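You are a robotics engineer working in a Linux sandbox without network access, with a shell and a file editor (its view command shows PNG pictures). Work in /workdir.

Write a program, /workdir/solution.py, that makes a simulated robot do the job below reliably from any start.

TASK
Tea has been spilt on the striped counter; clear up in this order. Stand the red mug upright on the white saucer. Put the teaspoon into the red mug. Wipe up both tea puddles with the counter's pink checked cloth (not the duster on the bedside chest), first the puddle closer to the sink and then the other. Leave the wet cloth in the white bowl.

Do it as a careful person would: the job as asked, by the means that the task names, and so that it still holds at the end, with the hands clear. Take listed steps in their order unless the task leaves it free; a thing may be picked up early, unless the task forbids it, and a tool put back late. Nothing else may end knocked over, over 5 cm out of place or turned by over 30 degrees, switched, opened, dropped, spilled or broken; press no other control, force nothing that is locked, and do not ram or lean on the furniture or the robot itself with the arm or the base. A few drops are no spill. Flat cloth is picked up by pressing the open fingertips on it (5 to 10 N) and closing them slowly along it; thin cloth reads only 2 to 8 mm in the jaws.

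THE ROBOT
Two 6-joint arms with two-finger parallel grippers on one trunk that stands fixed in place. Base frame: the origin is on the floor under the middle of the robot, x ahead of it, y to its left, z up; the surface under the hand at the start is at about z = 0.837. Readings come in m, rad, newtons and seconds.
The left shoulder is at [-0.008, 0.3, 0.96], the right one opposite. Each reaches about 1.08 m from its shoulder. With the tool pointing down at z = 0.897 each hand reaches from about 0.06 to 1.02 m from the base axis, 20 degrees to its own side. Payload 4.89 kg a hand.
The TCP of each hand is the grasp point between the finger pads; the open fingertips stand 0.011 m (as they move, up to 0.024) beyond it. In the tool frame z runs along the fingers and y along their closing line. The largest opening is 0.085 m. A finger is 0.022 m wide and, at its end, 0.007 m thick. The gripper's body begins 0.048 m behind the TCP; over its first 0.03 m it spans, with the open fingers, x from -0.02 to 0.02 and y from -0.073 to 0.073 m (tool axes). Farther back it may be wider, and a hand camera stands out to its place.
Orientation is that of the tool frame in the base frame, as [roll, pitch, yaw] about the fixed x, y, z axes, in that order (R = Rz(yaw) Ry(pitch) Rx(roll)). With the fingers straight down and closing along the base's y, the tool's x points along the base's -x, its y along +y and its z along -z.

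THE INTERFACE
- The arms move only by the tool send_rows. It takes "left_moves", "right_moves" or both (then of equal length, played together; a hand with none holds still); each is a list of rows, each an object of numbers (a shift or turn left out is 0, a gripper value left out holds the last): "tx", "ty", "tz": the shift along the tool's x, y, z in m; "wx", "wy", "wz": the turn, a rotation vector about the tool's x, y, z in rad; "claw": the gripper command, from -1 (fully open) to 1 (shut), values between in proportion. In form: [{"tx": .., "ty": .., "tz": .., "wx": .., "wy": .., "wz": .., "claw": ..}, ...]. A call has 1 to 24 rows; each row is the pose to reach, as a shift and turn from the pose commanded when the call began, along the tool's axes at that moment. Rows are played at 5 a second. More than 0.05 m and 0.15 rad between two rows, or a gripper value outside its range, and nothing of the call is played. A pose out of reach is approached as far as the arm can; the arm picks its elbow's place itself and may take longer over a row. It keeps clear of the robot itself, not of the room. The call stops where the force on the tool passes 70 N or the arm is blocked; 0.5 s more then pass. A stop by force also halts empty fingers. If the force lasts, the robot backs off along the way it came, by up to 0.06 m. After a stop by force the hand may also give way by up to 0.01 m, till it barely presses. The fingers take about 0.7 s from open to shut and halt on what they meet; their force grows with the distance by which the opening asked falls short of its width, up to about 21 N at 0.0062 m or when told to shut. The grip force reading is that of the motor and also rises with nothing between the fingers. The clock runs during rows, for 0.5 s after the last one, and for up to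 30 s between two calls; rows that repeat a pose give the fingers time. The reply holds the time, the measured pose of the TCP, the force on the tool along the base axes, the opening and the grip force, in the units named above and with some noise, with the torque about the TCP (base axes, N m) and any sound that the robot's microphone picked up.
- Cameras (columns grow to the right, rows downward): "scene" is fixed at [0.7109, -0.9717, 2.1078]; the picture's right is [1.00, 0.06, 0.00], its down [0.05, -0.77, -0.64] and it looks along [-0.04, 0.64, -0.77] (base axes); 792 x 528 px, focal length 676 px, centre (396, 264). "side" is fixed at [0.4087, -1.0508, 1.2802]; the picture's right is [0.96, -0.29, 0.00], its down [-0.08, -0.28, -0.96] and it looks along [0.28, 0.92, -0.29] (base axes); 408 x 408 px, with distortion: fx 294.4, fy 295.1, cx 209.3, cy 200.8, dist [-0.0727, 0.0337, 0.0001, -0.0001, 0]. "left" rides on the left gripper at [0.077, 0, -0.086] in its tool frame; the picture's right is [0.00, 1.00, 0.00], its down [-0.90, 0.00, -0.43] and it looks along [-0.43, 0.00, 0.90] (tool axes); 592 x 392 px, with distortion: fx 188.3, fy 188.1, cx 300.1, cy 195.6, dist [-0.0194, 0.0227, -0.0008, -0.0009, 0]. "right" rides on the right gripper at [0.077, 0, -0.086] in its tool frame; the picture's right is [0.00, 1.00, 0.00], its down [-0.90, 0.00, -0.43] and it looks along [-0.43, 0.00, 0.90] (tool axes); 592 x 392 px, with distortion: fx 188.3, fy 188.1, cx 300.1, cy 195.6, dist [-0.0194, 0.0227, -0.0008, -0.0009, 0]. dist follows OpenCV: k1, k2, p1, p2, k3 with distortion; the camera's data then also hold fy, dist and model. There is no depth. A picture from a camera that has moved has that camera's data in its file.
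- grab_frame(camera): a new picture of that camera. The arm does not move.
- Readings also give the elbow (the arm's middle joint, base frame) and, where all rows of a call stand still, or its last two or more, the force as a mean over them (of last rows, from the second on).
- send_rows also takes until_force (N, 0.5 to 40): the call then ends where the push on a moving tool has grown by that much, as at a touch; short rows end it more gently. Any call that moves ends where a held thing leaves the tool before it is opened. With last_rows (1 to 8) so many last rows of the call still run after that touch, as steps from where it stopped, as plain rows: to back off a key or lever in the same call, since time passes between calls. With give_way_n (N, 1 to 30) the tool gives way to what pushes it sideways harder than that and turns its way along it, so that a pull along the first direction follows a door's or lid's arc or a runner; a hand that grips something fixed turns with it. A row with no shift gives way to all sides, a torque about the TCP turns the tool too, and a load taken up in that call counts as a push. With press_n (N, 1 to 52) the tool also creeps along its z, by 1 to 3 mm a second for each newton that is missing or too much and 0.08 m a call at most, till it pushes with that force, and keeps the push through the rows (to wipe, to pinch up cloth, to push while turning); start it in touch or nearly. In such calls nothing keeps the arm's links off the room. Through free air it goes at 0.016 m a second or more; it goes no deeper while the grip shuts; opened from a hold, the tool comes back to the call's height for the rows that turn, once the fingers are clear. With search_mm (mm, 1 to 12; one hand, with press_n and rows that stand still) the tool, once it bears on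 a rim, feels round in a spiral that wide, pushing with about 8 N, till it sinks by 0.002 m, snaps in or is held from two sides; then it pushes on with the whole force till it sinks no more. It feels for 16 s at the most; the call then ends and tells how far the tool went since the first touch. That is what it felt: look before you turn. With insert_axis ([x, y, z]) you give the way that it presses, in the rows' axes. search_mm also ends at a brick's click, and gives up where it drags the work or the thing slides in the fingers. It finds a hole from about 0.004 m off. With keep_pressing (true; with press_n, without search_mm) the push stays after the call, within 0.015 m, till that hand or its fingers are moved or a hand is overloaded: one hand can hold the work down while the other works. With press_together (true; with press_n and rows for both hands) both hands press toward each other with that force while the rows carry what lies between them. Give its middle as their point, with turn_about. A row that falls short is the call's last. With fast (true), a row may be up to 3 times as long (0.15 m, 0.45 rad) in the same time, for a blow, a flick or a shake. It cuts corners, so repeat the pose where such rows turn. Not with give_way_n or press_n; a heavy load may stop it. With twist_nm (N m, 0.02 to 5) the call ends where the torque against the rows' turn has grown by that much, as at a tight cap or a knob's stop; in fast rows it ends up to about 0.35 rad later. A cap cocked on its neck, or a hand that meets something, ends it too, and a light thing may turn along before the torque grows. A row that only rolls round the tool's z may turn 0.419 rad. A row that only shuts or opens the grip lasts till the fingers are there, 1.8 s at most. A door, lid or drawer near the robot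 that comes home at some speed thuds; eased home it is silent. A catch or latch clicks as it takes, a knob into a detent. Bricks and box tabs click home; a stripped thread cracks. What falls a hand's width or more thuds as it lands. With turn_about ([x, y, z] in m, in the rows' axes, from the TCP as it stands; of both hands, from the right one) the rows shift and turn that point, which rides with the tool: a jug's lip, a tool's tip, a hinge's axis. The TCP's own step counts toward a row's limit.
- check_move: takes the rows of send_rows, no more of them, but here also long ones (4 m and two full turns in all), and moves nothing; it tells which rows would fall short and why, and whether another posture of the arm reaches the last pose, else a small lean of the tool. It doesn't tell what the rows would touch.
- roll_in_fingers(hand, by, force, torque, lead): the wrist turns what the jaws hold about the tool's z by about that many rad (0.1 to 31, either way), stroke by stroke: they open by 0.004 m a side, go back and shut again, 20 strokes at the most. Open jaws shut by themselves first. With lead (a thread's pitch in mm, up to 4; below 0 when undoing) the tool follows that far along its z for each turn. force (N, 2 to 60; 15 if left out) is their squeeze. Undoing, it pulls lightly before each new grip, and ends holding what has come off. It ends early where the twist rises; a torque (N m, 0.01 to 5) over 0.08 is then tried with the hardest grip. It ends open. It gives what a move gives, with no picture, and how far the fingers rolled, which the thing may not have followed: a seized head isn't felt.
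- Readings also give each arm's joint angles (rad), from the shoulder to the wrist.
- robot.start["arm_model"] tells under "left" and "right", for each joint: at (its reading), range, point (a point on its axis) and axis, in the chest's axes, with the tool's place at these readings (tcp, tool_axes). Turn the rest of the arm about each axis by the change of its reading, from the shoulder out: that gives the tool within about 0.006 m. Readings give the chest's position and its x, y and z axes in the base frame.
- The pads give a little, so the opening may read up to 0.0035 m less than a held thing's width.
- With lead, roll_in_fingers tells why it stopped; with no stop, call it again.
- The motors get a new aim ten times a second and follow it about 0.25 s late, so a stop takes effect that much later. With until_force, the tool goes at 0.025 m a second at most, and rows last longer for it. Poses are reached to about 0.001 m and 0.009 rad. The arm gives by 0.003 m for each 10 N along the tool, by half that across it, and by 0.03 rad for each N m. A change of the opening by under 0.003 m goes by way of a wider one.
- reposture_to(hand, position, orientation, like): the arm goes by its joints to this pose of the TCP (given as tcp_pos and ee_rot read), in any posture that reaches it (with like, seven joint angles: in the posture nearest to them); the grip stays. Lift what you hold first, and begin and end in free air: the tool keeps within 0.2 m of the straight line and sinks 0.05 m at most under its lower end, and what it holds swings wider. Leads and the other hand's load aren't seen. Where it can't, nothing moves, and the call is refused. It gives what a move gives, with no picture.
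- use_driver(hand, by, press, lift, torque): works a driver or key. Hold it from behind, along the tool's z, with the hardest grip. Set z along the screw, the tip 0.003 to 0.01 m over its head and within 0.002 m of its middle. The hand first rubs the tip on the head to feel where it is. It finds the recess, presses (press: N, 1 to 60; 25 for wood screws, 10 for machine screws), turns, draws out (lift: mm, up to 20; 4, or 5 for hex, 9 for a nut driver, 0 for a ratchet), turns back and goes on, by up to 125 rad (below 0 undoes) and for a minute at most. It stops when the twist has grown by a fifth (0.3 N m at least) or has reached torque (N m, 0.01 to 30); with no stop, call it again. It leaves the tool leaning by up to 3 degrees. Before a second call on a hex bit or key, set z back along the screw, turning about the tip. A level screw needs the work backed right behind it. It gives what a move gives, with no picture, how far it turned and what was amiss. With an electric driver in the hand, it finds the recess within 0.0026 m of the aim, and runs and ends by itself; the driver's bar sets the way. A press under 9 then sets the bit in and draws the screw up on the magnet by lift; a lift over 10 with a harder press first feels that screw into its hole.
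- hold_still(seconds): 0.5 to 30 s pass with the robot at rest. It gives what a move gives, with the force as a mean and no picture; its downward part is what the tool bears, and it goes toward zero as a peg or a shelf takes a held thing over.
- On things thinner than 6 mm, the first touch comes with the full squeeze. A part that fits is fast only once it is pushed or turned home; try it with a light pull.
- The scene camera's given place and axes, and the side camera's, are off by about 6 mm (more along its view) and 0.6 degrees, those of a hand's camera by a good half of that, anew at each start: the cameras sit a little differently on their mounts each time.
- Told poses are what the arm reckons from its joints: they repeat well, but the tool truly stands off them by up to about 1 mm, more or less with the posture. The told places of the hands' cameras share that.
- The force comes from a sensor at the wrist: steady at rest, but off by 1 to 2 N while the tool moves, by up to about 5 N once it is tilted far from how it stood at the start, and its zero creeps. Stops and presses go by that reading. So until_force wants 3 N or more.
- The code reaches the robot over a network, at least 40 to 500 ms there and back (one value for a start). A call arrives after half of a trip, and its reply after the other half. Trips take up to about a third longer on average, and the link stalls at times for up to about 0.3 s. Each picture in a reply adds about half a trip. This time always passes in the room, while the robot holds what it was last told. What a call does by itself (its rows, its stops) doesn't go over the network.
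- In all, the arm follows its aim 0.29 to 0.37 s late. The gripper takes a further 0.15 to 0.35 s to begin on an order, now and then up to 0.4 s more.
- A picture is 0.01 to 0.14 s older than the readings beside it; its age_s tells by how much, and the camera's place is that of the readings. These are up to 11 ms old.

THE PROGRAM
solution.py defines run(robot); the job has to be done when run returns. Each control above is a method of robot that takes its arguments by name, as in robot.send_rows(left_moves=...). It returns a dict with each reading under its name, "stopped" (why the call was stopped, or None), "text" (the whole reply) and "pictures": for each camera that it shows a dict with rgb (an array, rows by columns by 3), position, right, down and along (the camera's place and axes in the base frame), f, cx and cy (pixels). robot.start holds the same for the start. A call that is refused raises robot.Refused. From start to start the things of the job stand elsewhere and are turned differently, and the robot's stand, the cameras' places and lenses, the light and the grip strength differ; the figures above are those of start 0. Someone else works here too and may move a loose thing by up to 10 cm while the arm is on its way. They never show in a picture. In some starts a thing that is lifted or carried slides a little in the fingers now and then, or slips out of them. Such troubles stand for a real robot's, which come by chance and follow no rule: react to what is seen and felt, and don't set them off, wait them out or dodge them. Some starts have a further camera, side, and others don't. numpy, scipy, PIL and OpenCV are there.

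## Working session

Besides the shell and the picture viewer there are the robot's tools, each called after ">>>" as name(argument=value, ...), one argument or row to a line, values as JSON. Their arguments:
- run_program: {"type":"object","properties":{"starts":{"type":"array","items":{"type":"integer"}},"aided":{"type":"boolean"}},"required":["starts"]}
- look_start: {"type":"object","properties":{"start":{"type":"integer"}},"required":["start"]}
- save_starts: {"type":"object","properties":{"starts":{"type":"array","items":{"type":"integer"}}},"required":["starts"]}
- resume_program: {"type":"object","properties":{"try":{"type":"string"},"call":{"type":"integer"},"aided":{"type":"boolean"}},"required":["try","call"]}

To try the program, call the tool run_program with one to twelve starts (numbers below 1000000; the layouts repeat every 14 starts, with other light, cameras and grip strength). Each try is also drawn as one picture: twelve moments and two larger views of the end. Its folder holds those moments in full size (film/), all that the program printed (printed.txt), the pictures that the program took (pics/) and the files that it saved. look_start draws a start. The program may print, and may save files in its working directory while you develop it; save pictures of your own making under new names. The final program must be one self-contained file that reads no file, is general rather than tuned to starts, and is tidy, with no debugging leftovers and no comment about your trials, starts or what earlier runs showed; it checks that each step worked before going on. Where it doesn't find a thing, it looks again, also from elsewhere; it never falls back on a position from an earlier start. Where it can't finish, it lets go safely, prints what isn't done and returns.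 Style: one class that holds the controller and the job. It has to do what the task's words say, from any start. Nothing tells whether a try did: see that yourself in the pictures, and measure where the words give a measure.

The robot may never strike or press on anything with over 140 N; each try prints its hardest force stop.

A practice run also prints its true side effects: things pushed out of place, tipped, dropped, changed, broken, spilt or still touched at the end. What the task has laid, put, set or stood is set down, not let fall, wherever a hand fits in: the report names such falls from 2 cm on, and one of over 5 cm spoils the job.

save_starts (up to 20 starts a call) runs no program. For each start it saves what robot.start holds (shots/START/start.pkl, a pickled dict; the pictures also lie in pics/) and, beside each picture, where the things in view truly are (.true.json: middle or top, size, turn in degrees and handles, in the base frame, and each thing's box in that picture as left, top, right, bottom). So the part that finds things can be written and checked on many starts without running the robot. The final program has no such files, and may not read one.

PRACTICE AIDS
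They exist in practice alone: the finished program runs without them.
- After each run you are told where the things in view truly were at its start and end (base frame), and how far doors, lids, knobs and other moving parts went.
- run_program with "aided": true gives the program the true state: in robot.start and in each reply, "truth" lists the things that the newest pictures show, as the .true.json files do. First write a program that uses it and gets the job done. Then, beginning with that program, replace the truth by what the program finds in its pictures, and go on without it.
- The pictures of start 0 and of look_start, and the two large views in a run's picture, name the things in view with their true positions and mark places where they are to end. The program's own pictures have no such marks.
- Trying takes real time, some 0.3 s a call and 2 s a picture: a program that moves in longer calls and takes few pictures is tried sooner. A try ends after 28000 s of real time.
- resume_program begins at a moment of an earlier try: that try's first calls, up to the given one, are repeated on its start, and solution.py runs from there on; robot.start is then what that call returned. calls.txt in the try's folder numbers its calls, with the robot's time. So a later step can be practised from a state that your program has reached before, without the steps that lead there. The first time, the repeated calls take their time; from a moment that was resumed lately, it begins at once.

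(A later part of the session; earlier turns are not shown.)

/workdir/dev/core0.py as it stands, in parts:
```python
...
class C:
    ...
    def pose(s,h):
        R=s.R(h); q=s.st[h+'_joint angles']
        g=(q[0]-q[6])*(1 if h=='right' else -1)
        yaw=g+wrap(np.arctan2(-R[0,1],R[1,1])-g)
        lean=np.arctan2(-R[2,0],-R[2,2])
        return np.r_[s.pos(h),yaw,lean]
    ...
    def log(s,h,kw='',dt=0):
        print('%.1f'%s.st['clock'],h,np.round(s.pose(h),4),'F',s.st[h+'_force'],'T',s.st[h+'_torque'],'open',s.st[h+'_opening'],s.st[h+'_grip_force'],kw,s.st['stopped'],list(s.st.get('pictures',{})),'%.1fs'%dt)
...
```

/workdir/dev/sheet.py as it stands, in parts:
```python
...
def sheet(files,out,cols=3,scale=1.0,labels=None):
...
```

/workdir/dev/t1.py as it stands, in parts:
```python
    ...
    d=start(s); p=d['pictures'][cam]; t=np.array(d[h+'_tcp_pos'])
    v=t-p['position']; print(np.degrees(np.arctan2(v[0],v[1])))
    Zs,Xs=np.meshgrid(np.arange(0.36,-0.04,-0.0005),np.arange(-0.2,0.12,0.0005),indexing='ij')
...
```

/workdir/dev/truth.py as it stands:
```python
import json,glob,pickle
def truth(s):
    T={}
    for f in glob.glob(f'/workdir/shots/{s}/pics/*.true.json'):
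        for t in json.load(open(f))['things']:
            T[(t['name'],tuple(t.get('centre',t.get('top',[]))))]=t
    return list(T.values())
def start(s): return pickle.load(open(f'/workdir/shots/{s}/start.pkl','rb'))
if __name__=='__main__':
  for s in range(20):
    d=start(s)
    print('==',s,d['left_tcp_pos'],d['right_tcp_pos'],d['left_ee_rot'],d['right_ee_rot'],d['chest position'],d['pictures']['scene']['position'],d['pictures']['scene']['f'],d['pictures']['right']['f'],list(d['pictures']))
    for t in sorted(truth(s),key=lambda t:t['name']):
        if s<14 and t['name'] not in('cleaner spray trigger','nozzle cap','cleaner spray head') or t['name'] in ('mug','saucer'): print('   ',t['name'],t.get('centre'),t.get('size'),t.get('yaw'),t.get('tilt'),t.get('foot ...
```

```bash
cd /workdir; cat > dev/data.py <<'E'
import pickle,glob,numpy as np,sys
sys.path.insert(0,'/workdir/dev')
from truth import truth,start
def things(L):
    T={}
    for t in L:
        n=t['name']
        if n=='mug':
            if t['centre'][1]<-0.5 and t['centre'][0]<0.5: continue
            a=np.radians(t['yaw']); T['mug']=np.r_[np.array(t['centre'][:2])-0.018*np.array([np.cos(a),np.sin(a)]),a]
        elif n=='teaspoon': T['spoon']=np.r_[t['centre'][:2],np.radians(t['yaw'])]
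        elif n in('saucer','cereal bowl','checked cloth','cleaner spray head'): T[n.split()[-1]]=np.array(t['centre'][:2])
    return T
def views(tags,runs='006_*'):
    for d in sorted(glob.glob('/workdir/runs/'+runs)):
        s=int(d.split('start')[1]); T=things(truth(s%14))
        for f in sorted(glob.glob(d+'/v*.pkl')):
            _,cam,tag=f.split('/')[-1][:-4].split('_')
            if tag in tags or cam+tag in tags:
                st=pickle.load(open(f,'rb')); yield f'{s} {cam} {tag}',st['pictures'][cam],T
def startviews(cams,rng=range(20)):
    for s in rng:
        d=start(s); T=things(truth(s))
        for c in cams: yield f'{s} {c} start',d['pictures'][c],T
E
python3 - <<'E'
import sys; sys.path.insert(0,'dev')
from data import *; from sheet import sheet
V=list(views(['leftfar','near1','mug','mughover','spoon','spoonhover'],'006_start[36]'))
sheet([v[1]['rgb'] for v in V],'dev/a.png',3,labels=[v[0] for v in V])
E
```

```text
(no output)
```

View /workdir/dev/a.png

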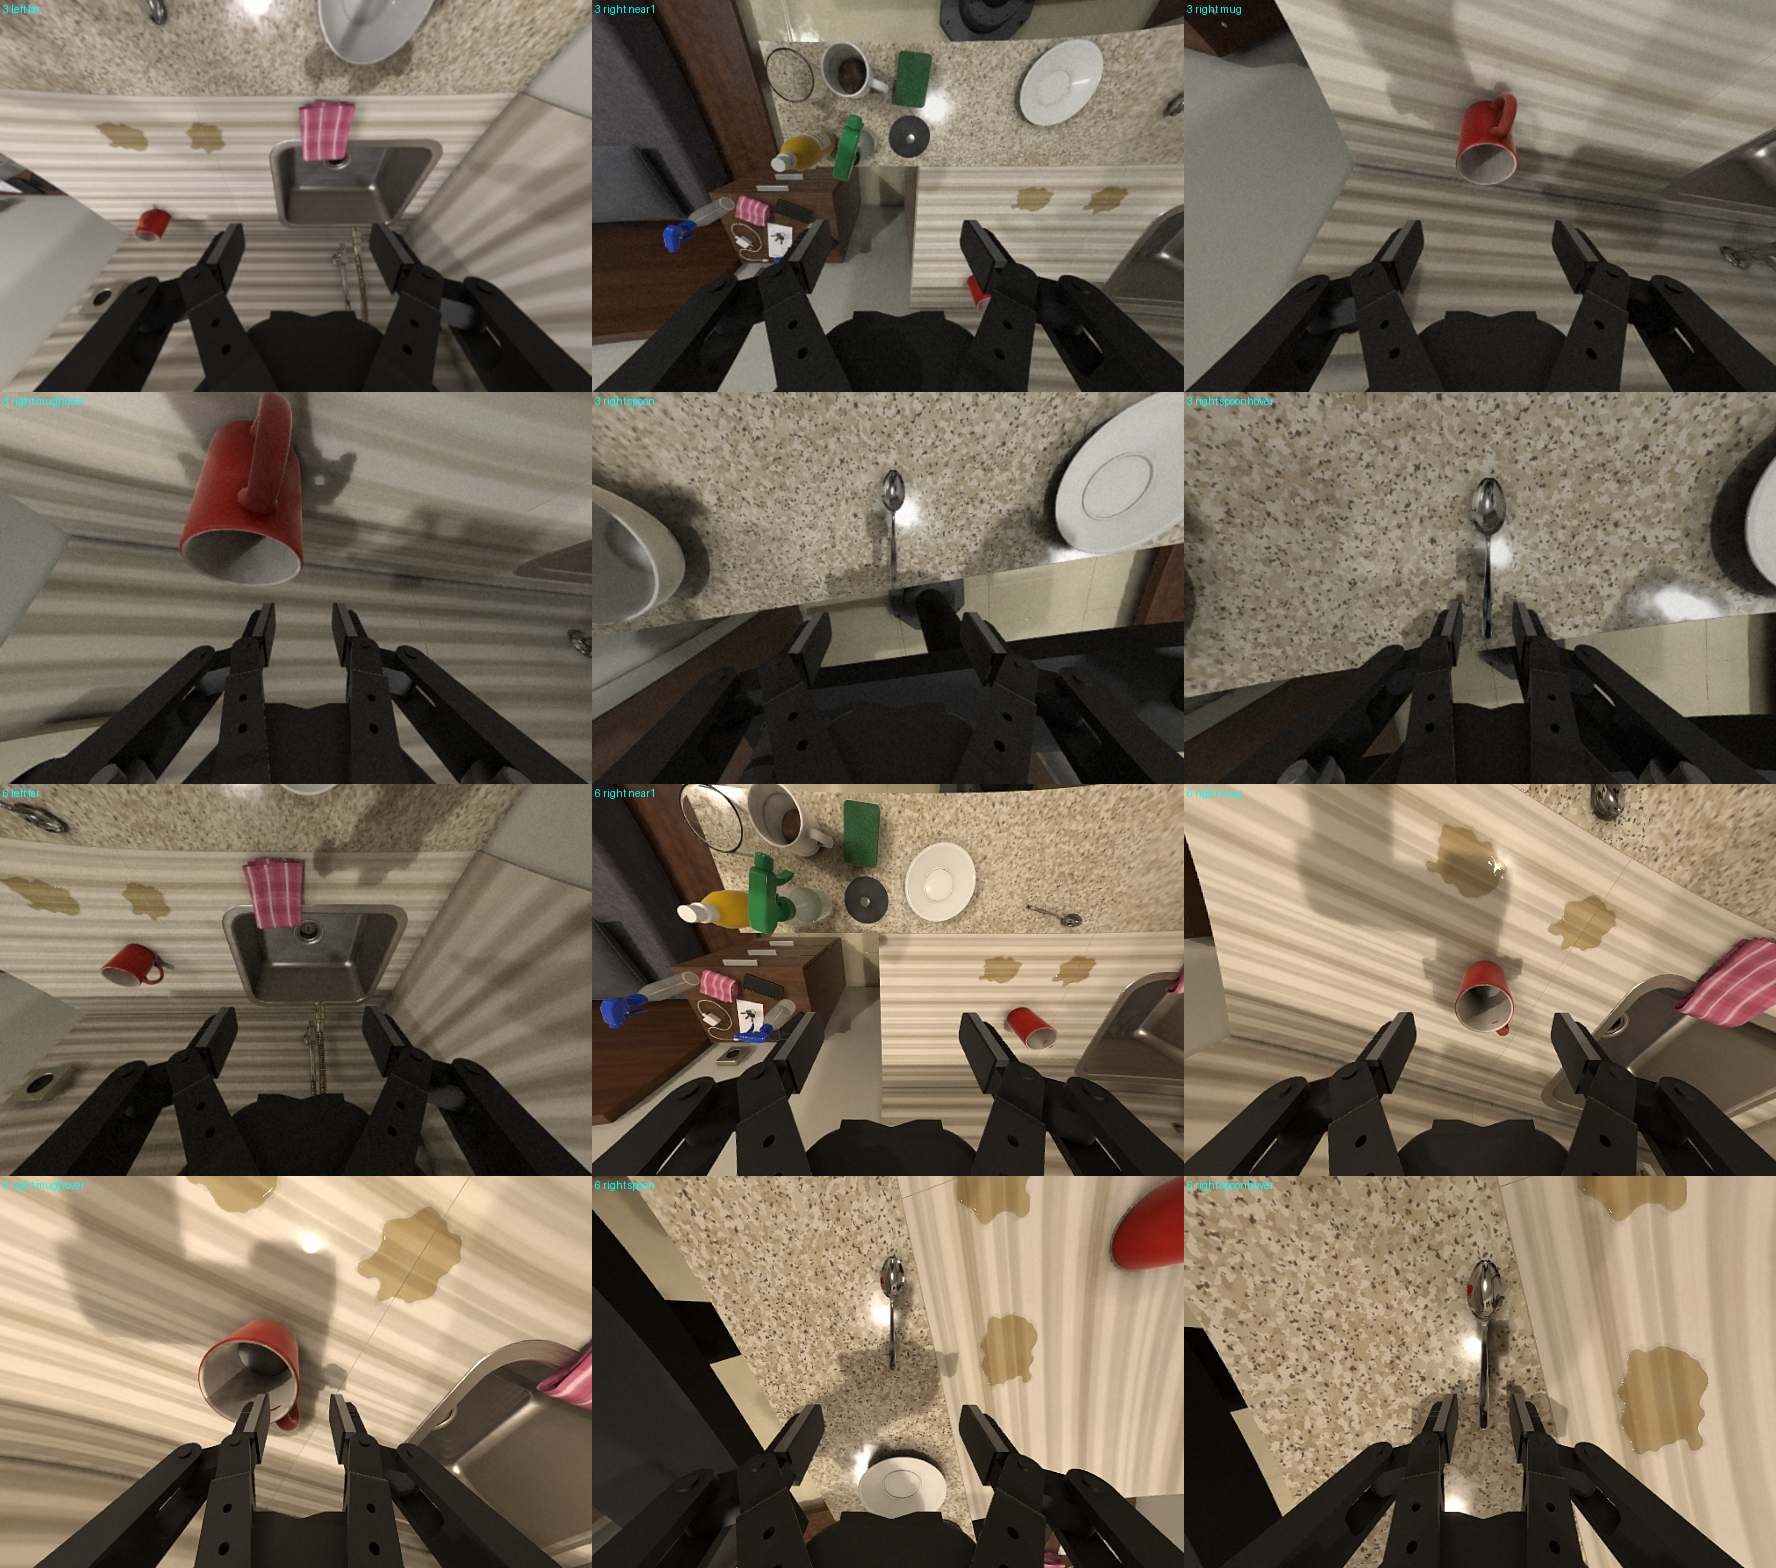

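```bash
cd /workdir; mkdir -p src; cat > src/a_head.py <<'E'
"""Clear up spilt tea: mug on the saucer, spoon in the mug, puddles wiped, cloth in the bowl.

A hand's pose is written (x, y, z, yaw, lean).  With yaw = lean = 0 the fingers point down and
close along the base's y.  Lean tips the tool about its closing line: above 0 the camera swings
under the hand, below 0 over it.  Everything is found with the two hand cameras.
"""
import itertools

import cv2
import numpy as np
from scipy import ndimage
from scipy.optimize import least_squares
from scipy.spatial import cKDTree
from scipy.spatial.transform import Rotation

COUNTER_Z = 0.837
MUG_RADIUS, MUG_HEIGHT, MUG_WALL, MUG_FLOOR = 0.040, 0.095, 0.004, 0.008
DISH_RADIUS = 0.075
SAUCER_HEIGHT, SAUCER_WELL, BOWL_HEIGHT = 0.020, 0.009, 0.068
SPOON_LENGTH = 0.14
FULL_OPENING = 0.085
UP = np.array([0.0, 0.0, 1.0])


# ---------------------------------------------------------------------------------- geometry

def wrap(angle):
    return (angle + np.pi) % (2 * np.pi) - np.pi


def norm(vectors):
    return np.linalg.norm(vectors, axis=-1)


def unit(vectors):
    return vectors / np.maximum(norm(vectors), 1e-9)[..., None]


def heading(angle):
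    """Level unit vectors at these angles from the base's x."""
    return np.stack([np.cos(angle), np.sin(angle), np.zeros_like(angle)], -1)


def at_height(xy, height):
    """Points so high above the counter."""
    xy = np.asarray(xy, float)[..., :2]
    return np.concatenate([xy, np.full(xy.shape[:-1] + (1,), COUNTER_Z + height)], -1)


def tool_axes(pose):
    """Rotation matrices of poses; the columns are the tool's x, y and z."""
    yaw, lean = pose[..., 3], pose[..., 4, None]
    closing = heading(yaw + np.pi / 2)
    along = heading(yaw) * np.sin(lean) - UP * np.cos(lean)
    return np.stack([np.cross(closing, along), closing, along], -1)


def fingertip_reach(opening):
    """How far the fingertips stand beyond the TCP."""
    return 0.024 - 0.013 * (opening / FULL_OPENING) ** 2.5


E
cat > src/b_vision.py <<'E'
# ---------------------------------------------------------------------------------- pictures

def project(pic, points):
    """Pixels of base-frame points; far outside the picture for those behind the camera."""
    rays = points - pic["position"]
    depth = np.maximum(rays @ pic["along"], 1e-4)
    x, y = rays @ pic["right"] / depth, rays @ pic["down"] / depth
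    k1, k2, p1, p2, k3 = pic["dist"]
    r2 = np.minimum(x * x + y * y, 5.0)
    radial = 1 + r2 * (k1 + r2 * (k2 + r2 * k3)) + np.clip(2 * (p1 * y + p2 * x), -0.1, 0.1)
    u = (x * radial + p2 * r2) * pic["f"] + pic["cx"]
    v = (y * radial + p1 * r2) * pic["fy"] + pic["cy"]
    return np.clip(np.stack([u, v], -1), -9999, 9999)


def on_plane(pic, pixels, height=0.0):
    """Where the rays of these pixels meet the level plane so high above the counter."""
    lens = np.array([[pic["f"], 0, pic["cx"]], [0, pic["fy"], pic["cy"]], [0, 0, 1]])
    flat = cv2.undistortPoints(np.reshape(pixels, (-1, 1, 2)).astype(float), lens, pic["dist"])[:, 0]
    rays = flat[:, :1] * pic["right"] + flat[:, 1:] * pic["down"] + pic["along"]
    drop = COUNTER_Z + height - pic["position"][2]
    return (pic["position"] + rays * drop / np.minimum(rays[:, 2:], -0.02))[:, :2]


def sample(image, pixels):
    """The image's values at these pixels; NaN outside it."""
    flat = pixels.reshape(-1, 2).astype(np.float32)
    padded = np.pad(flat, ((0, -len(flat) % 512), (0, 0))).reshape(-1, 512, 2)
    values = cv2.remap(image, padded, None, cv2.INTER_LINEAR, borderValue=(np.nan,) * 4)
    return values.reshape((-1,) + image.shape[2:])[:len(flat)].reshape(pixels.shape[:-1] + image.shape[2:])


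def blur(image, sigma):
    """Gaussian blur that leaves NaN (unseen) pixels out."""
    seen = np.isfinite(image)
    total = cv2.GaussianBlur(np.where(seen, image, 0).astype(np.float32), (0, 0), sigma)
    weight = cv2.GaussianBlur(seen.astype(np.float32), (0, 0), sigma)
    return np.where(seen, total / np.maximum(weight, 1e-6), np.nan).astype(np.float32)


def mean_under(image, stencil, least_seen=0.6):
    """The image's mean under a stencil at every place; NaN where too little of it is seen."""
    seen = np.isfinite(image)
    stencil = (stencil / stencil.sum()).astype(np.float32)
    total, weight = (cv2.filter2D(layer.astype(np.float32), -1, stencil, borderType=cv2.BORDER_CONSTANT)
                     for layer in (np.where(seen, image, 0), seen))
    return np.where(weight > least_seen, total / np.maximum(weight, 1e-6), np.nan)


def remounted(pic, error):
    """The picture with its camera shifted and turned along and about its own axes."""
    axes = np.stack([pic["right"], pic["down"], pic["along"]], 1)
    right, down, along = (axes @ Rotation.from_rotvec(error[3:6]).as_matrix()).T
    return {**pic, "position": pic["position"] + axes @ error[:3], "right": right, "down": down, "along": along}


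def prepared(frame, opening):
    """Adds "tone" to a hand camera's frame: log colour, 0 for the lit counter, NaN behind the gripper."""
    pic = {"fy": frame["f"], "dist": np.zeros(5), **frame}
    pic.update({key: np.asarray(pic[key], float) for key in ("position", "right", "down", "along", "dist")})
    tone = np.log(np.asarray(pic["rgb"], np.float32) + 8)
    rows, columns = tone.shape[:2]
    share = opening / FULL_OPENING
    tip_row, tip_half = pic["cy"] + 5 + 16 * share ** 2.5, 24 + 68 * share
    outline = [(pic["cx"] - tip_half, tip_row), (pic["cx"] + tip_half, tip_row),
               (columns, rows - 35), (columns, rows), (0, rows), (0, rows - 35)]
    hidden = cv2.fillPoly(np.zeros((rows, columns), np.uint8), [np.int32(outline)], 1) > 0
    shown = tone[~hidden][::7]
    pale = shown[np.ptp(shown, axis=1) < 0.6]
    tone -= np.median(pale[pale[:, 1] >= np.median(pale[:, 1])], axis=0)
    return {**pic, "whole_tone": tone, "tone": np.where(hidden[..., None], np.float32("nan"), tone)}


def plane_grid(centre, half_size, cell, height=0.0):
    """A level grid of points; its rows go along x, its columns along y."""
    half_x, half_y = np.broadcast_to(half_size, 2)
    xs, ys = np.arange(-half_x, half_x, cell), np.arange(-half_y, half_y, cell)
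    return at_height(np.stack(np.meshgrid(centre[0] + xs, centre[1] + ys, indexing="ij"), -1), height)


def peaks(score, spacing, count):
    """Indices of the highest local maxima."""
    score = np.nan_to_num(score, nan=-np.inf)
    found = np.argwhere((score == ndimage.maximum_filter(score, spacing)) & np.isfinite(score))
    return [tuple(index) for index in found[np.argsort(-score[tuple(found.T)])[:count]]]


def mount_error(pics):
    """How a hand camera sits off its told place, from the counter's grain seen in several views."""
    cell, patch, slack = 0.0015, 16, 14
    grid = plane_grid(pics[-1]["position"], 0.3, cell)
    tops = [sample(pic["tone"][..., 1].copy(), project(pic, grid)) for pic in pics]
    tops = [blur(top, 1.0) - blur(top, 4.0) for top in tops]
    edge, pairs = patch + slack, []
    for a, b in itertools.combinations(range(len(pics)), 2):
        matches = []
        for i, j in itertools.product(range(edge, len(grid) - edge, 24), repeat=2):
            piece = tops[a][i - patch:i + patch + 1, j - patch:j + patch + 1]
            around = tops[b][i - edge:i + edge + 1, j - edge:j + edge + 1]
            if np.isnan(piece).any() or np.isnan(around).any():
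                continue
            fit = cv2.matchTemplate(around, piece, cv2.TM_CCOEFF_NORMED)
            row, column = np.unravel_index(fit.argmax(), fit.shape)
            if fit.max() < 0.55 or (fit > 0.7 * fit.max()).sum() > 25 or max(abs(row - slack), abs(column - slack)) == slack:
                continue
            fine = [(c - a_) / (2 * (2 * b_ - a_ - c)) for a_, b_, c in
                    (fit[row - 1:row + 2, column], fit[row, column - 1:column + 2])]
            shift = np.array([row + fine[0] - slack, column + fine[1] - slack, 0]) * cell
            matches.append((project(pics[a], grid[i, j]), project(pics[b], grid[i, j] + shift)))
        if matches:
            pairs.append((a, b, np.array(matches)))
    spread = np.array([0.004] * 3 + [0.007] * 3)

    def misfit(scaled):
        moved = [remounted(pic, scaled * spread) for pic in pics]
        gaps = [(on_plane(moved[a], both[:, 0]) - on_plane(moved[b], both[:, 1])).ravel() for a, b, both in pairs]
        return np.concatenate([gap / 0.001 for gap in gaps] + [scaled])

    return least_squares(misfit, np.zeros(6), loss="soft_l1").x * spread


def edge_steps(pic, field, pieces, gap=1.3):
    """How sharply the field changes across each short piece of a curve; NaN where it is hidden."""
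    pixels = project(pic, pieces)
    across = unit(np.gradient(pixels, axis=-2))[..., ::-1] * [gap, -gap]
    step = sample(field, pixels + across) - sample(field, pixels - across)
    return norm(step.reshape(pixels.shape[:-1] + (-1,)).mean(-2))


def fit_outline(pic, field, outline, guess, span, contrast, steps=7):
    """Moves a model outline onto the field's edges; gives its parameters and its pieces' edge steps."""
    best, span = np.array(guess, float), np.array(span, float)
    lattice = np.array(list(itertools.product(np.linspace(-1, 1, steps), repeat=len(best))))
    for gap in (3.0, 2.0, 1.5, 1.0, 1.0):
        tried = best + span * lattice
        found = edge_steps(pic, blur(field, gap / 2), outline(tried), gap)
        best = tried[np.nansum(found / (found + contrast), axis=1).argmax()]
        span *= 0.45
    return best, edge_steps(pic, field, outline(best[None]))[0]


def in_pieces(start, end, count):
    """A range cut into so many short runs of five values."""
    return start + (end - start) * (np.arange(count * 5).reshape(count, 5) + 0.5) / (count * 5)


# ---------------------------------------------------------------------------------- the things

def redness(tone):
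    """1 for the mug's red, 0 for the counter, the pink cloth and brown wood."""
    red, green, blue = np.moveaxis(tone, -1, 0)
    return np.clip((red - np.maximum(green, blue) - np.abs(green - blue) - 0.1) / 0.5, 0, 1)


def mug_outline(pic, feet, axes):
    """Rim, foot and sides of mugs with these foot centres and axes, as this camera sees them."""
    to_camera = pic["position"] - feet
    to_camera -= axes * (to_camera * axes).sum(-1, keepdims=True)
    side = np.arccos(np.minimum(MUG_RADIUS / norm(to_camera), 0.95))[:, None, None]
    front, flank, feet, axes = (v[:, None, None] for v in (unit(to_camera), np.cross(axes, unit(to_camera)), feet, axes))

    def wall(angle, height, radius=MUG_RADIUS):
        angle, height = (v[..., None] for v in np.broadcast_arrays(angle + 0 * side, height))
        return feet + axes * height + radius * (front * np.cos(angle) + flank * np.sin(angle))

    heights = in_pieces(0.012, MUG_HEIGHT, 4)
    return np.concatenate([wall(in_pieces(-np.pi, np.pi, 16), MUG_HEIGHT - 0.001, MUG_RADIUS - 0.0008),
                           wall(side * in_pieces(-0.9, 0.9, 6), 0.004, MUG_RADIUS - 0.001),
                           wall(side, heights), wall(-side, heights)], 1)


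def handle_points(foot, angle):
    """The middle line of the mug's handle."""
    arc = np.linspace(-1.3, 1.3, 11)[:, None]
    out = heading(np.asarray(angle))[..., None, :]
    return foot + out * (MUG_RADIUS + 0.031 * np.cos(arc)) + UP * (0.052 + 0.029 * np.sin(arc))


def find_mug(pic, height=0.0):
    """The red mug standing upright so high above the counter: (x, y, its handle's heading), or None."""
    red = redness(pic["tone"])
    labels, count = ndimage.label(ndimage.binary_closing(blur(red, 1.0) > 0.6, iterations=3))
    sizes = np.bincount(labels.ravel())[1:]
    for label in 1 + np.argsort(-sizes)[:3]:
        pixels = np.argwhere(labels == label)[:, ::-1]
        if len(pixels) < 60:
            break

        def outline(places):
            return mug_outline(pic, at_height(places, height), np.tile(UP, (len(places), 1)))

        rough = np.median(on_plane(pic, pixels, height + MUG_HEIGHT / 2), axis=0)
        rough += 0.03 * unit(rough - pic["position"][:2])
        place, steps = fit_outline(pic, red, outline, rough, (0.04, 0.04), 0.5, steps=21)
        if np.sum(steps > 0.3) < 13:
            continue
        body = cv2.convexHull(np.int32(project(pic, outline(place[None])).reshape(-1, 2)))
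        beside = red.copy()
        beside[ndimage.binary_dilation(cv2.fillPoly(np.zeros(red.shape, np.uint8), [body], 1), iterations=2)] = np.nan
        angles = np.radians(np.arange(-180, 180, 4.0))
        seen = sample(beside, project(pic, handle_points(at_height(place, height), angles)))
        votes = ndimage.gaussian_filter1d(np.nansum(seen - 0.4, axis=1), 1.5, mode="wrap")
        return np.array([*place, angles[votes.argmax()], np.sum(steps > 0.3), votes.max()])
    return None


def find_dish(pic, height, near=None, within=0.16):
    """Centre of the white dish whose rim is so high (the saucer or the bowl), or None."""
    cell = 0.004
    grid = plane_grid(pic["position"], 0.5, cell, height) if near is None else plane_grid(near, within + 0.1, cell, height)
    top = sample(blur(pic["tone"], 1.0), project(pic, grid))
    whiteness = np.clip(top[..., 2] - top[..., 0], -0.05, 0.2)
    whiteness[(top[..., 1] < -1.2) | (top[..., 0] - top[..., 1] > 0.3)] = np.nan
    radius = np.hypot(*np.mgrid[-24:25, -24:25]) * cell
    score = (mean_under(whiteness, (radius > 0.045) & (radius < 0.072), 0.3)
             - mean_under(whiteness, (radius > 0.078) & (radius < 0.096), 0.3))
    if near is not None:
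        score[norm(grid[..., :2] - near[:2]) > within] = np.nan
    ring = heading(in_pieces(0, 2 * np.pi, 36))
    best, most = None, 0.0
    for index in peaks(score, 15, 4):
        place, steps = fit_outline(pic, pic["tone"], lambda xy: at_height(xy, height - 0.001)[:, None, None] + DISH_RADIUS * ring,
                                   grid[index][:2], (0.015, 0.015), 0.15, steps=11)
        inner, outer = (sample(pic["tone"], project(pic, at_height(place, height) + (DISH_RADIUS + out) * ring)).mean(1)
                        for out in (-0.004, 0.005))
        seen = np.isfinite(steps + inner[:, 0] + outer[:, 0]) & (inner[:, 0] - inner[:, 1] < 0.3)
        whiter = (inner - outer) @ [-1, 0, 1] > 0.02
        agreed = np.sum(seen & whiter & (steps > 0.07) & (inner[:, 1] > -1.2))
        share = agreed / max(seen.sum(), 16)
        if share > max(most, 0.0):
            best, most = np.r_[place, share, seen.sum()], share
    return best


E
cat > dev/load.py <<'E'
import sys,glob,pickle,time; sys.path.insert(0,'/workdir/dev')
from data import *; from sheet import sheet
exec(open('/workdir/src/a_head.py').read()+open('/workdir/src/b_vision.py').read()+''.join(open(f).read() for f in glob.glob('/workdir/src/c_*.py')))
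np.set_printoptions(suppress=True,precision=3,linewidth=200)
import os
CAL=pickle.load(open('/workdir/dev/cal.pkl','rb')) if os.path.exists('/workdir/dev/cal.pkl') else {}
def prep(name,p,cal=True):
    s,cam,tag=name.split()
    pic=prepared(p,{'mughover':0.04,'spoonhover':0.035}.get(tag,0.085))
    return remounted(pic,CAL[int(s),cam]) if cal and (int(s),cam) in CAL else pic
E
cat > dev/t_cal.py <<'E'
from load import *
for s in range(1,9):
  for cam,tags in (('right',['near1','near2','rightfar','spoon']),('right',['near2','saucer','spoonfar','spoon']),('left',['leftfar','leftnear','puddles','bowl'])):
    t=time.time(); P=[prep(n,p,False) for n,p,T in views(tags,f'006_start{s}')]
    e=mount_error(P); CAL[s,cam]=e; print(s,cam,e[:3]*1000,np.degrees(e[3:]),'%.2f'%(time.time()-t))
pickle.dump(CAL,open('/workdir/dev/cal.pkl','wb'))
E
cd dev; python3 t_cal.py
cat > t_mug.py <<'E'
from load import *
for tag in ('rightfar','mug','mughover','leftfar','near1'):
  for n,p,T in views([tag]):
    t=time.time(); m=find_mug(prep(n,p))
    print(n, None if m is None else (np.round((m[:2]-T['mug'][:2])*1000,1), round(np.degrees(wrap(m[2]-T['mug'][2]))), m[3:]), '%.2f'%(time.time()-t))
E
python3 t_mug.py | sed 's/array//g'
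```

```text
1 right [-6.113  0.025  7.584] [-0.433  0.385  0.375] 0.21
1 right [-0.472  1.244  8.261] [-0.193  0.4    0.24 ] 0.26
1 left [-27.989   0.022   1.027] [ 0.117 -0.359 -0.317] 0.20
2 right [-5.119  2.532 -3.216] [0.814 0.17  0.23 ] 0.17
2 right [ 1.934 -3.064 -2.672] [-0.242 -0.274  0.06 ] 0.20
2 left [-3.058 -1.73  -4.488] [-0.136 -0.184  0.054] 0.21
3 right [-1.146  3.672 -0.998] [-0.189 -0.262  0.02 ] 0.17
3 right [-1.668  4.517 -0.688] [-0.084 -0.2   -0.014] 0.25
3 left [-0.994  2.141 -5.917] [-0.18  -0.131  0.053] 0.18
4 right [-13.746  -6.15   -7.432] [ 0.646  0.269 -0.074] 0.13
4 right [-1.385  0.521  0.375] [ 0.409 -0.126 -0.191] 0.23
4 left [-1.731  1.484 -5.589] [-0.586  0.514 -0.073] 0.17
5 right [ 5.374 -0.124  6.338] [-0.474  0.107 -0.13 ] 0.20
5 right [5.065 0.172 6.996] [-0.412  0.141 -0.107] 0.21
5 left [-0.512 -0.616 -3.883] [-0.083  0.033 -0.387] 0.19
6 right [0.488 1.208 4.062] [ 0.394  0.114 -0.208] 0.19
6 right [0.58  0.912 4.681] [ 0.341  0.118 -0.251] 0.21
6 left [ 0.585  1.715 -6.307] [0.066 0.386 0.154] 0.19
7 right [-0.747  2.972  0.662] [0.075 0.386 0.241] 0.17
7 right [1.729 0.887 0.724] [0.072 0.371 0.083] 0.20
7 left [-0.534  1.791  1.783] [-0.171 -0.063 -0.02 ] 0.17
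8 right [ 1.949  0.487 -0.181] [-0.269  0.112 -0.405] 0.15
8 right [ 1.751 -1.137 -0.084] [-0.427  0.105 -0.453] 0.21
8 left [0.135 0.949 3.906] [-0.456  0.187  0.083] 0.23
1 right far (([ 4. , -0.8]), -14, ([19.,  0.])) 0.09
2 right far (([5.4, 0.4]), -1, ([17.  ,  2.87])) 0.09
3 right far (([ 2.8, -1.4]), 9, ([14.,  0.])) 0.09
4 right far (([ 4.4, -1.4]), 3, ([18.   ,  1.023])) 0.09
5 right far (([ 1.6, -1.6]), -9, ([17.,  0.])) 0.09
6 right far (([4.2, 0.7]), 156, ([19.,  0.])) 0.09
7 right far (([ 3.1, -2.3]), 3, ([18.   ,  1.332])) 0.09
8 right far (([6.2, 0.3]), -146, ([22.,  0.])) 0.08
1 right mug (([3.9, 1.3]), -10, ([14.,  0.])) 0.09
2 right mug (([1.8, 0.7]), -1, ([14.   ,  3.567])) 0.08
3 right mug (([ 3.4, -0.4]), 1, ([17. ,  2.2])) 0.08
4 right mug (([ 2.4, -0.2]), -1, ([18.   ,  2.573])) 0.08
5 right mug (([ 1. , -1.1]), -13, ([17.,  0.])) 0.09
6 right mug (([3.4, 0.9]), -72, ([15.,  0.])) 0.09
7 right mug None 0.08
8 right mug (([5. , 0.4]), 2, ([19.   ,  1.181])) 0.09
1 right mughover (([3.8, 1.1]), 2, ([15.,  0.])) 0.09
2 right mughover (([ 0.6, -0.1]), -1, ([15.   ,  3.454])) 0.09
3 right mughover (([ 5.2, -1. ]), 1, ([17.   ,  1.241])) 0.09
4 right mughover (([ 3. , -0.3]), -1, ([18.   ,  3.128])) 0.08
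5 right mughover (([ 0.5, -2.3]), -5, ([16.,  0.])) 0.09
6 right mughover (([ 3. , -0.1]), -60, ([17.,  0.])) 0.09
7 right mughover None 0.09
8 right mughover (([5.2, 0. ]), 2, ([19.,  0.])) 0.09
1 left far (([  1.3, -31.1]), -50, ([17.,  0.])) 0.09
2 left far (([ 3. , -8.6]), 23, ([19.,  0.])) 0.09
3 left far (([ 4.3, -3.4]), 125, ([19.,  0.])) 0.08
4 left far (([10.1, -3.7]), -1, ([19.   ,  2.055])) 0.08
5 left far (([ 6. , -3.5]), -9, ([17.   ,  0.028])) 0.08
6 left far (([ 1.3, -0.8]), 0, ([18.   ,  1.953])) 0.08
7 left far (([ 3.7, -1.5]), 3, ([19.   ,  3.522])) 0.08
8 left far (([4.9, 1.7]), -38, ([20.,  0.])) 0.08
1 right near1 None 0.02
2 right near1 (([ 5.7, -0.4]), -49, ([13.,  0.])) 0.08
3 right near1 None 0.02
4 right near1 None 0.01
5 right near1 None 0.01
6 right near1 None 0.08
7 right near1 None 0.02
8 right near1 None 0.01
```

```bash
cd /workdir/dev; cat > t_v.py <<'E'
from load import *
L=[];N=[]
for n,p,T in list(views(['mughover'],'006_start[1678]'))+list(views(['mug'],'006_start[67]')):
    pic=prep(n,p); uv=project(pic,mug_outline(pic,at_height(T['mug'][None],0),UP[None])).reshape(-1,2)
    uv=np.r_[uv,project(pic,handle_points(at_height(T['mug'],0),T['mug'][2]))]
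    c=(uv.min(0)+uv.max(0))/2; k=380/np.ptp(uv,axis=0).max()
    M=np.array([[k,0,215-k*c[0]],[0,k,215-k*c[1]]])
    im=cv2.warpAffine(p['rgb'],M,(430,430),flags=cv2.INTER_CUBIC)
    for q in uv: cv2.circle(im,tuple(np.int32(np.round(M@[*q,1]))),1,(0,255,0),-1)
    r=cv2.warpAffine(np.uint8(np.nan_to_num(redness(pic['tone']),nan=0.3)*255),M,(430,430))
    L+=[im,np.dstack([r]*3)];N+=[n,n]
sheet(L,'a.png',4,labels=N)
E
python3 t_v.py
```

```text
(no output)
```

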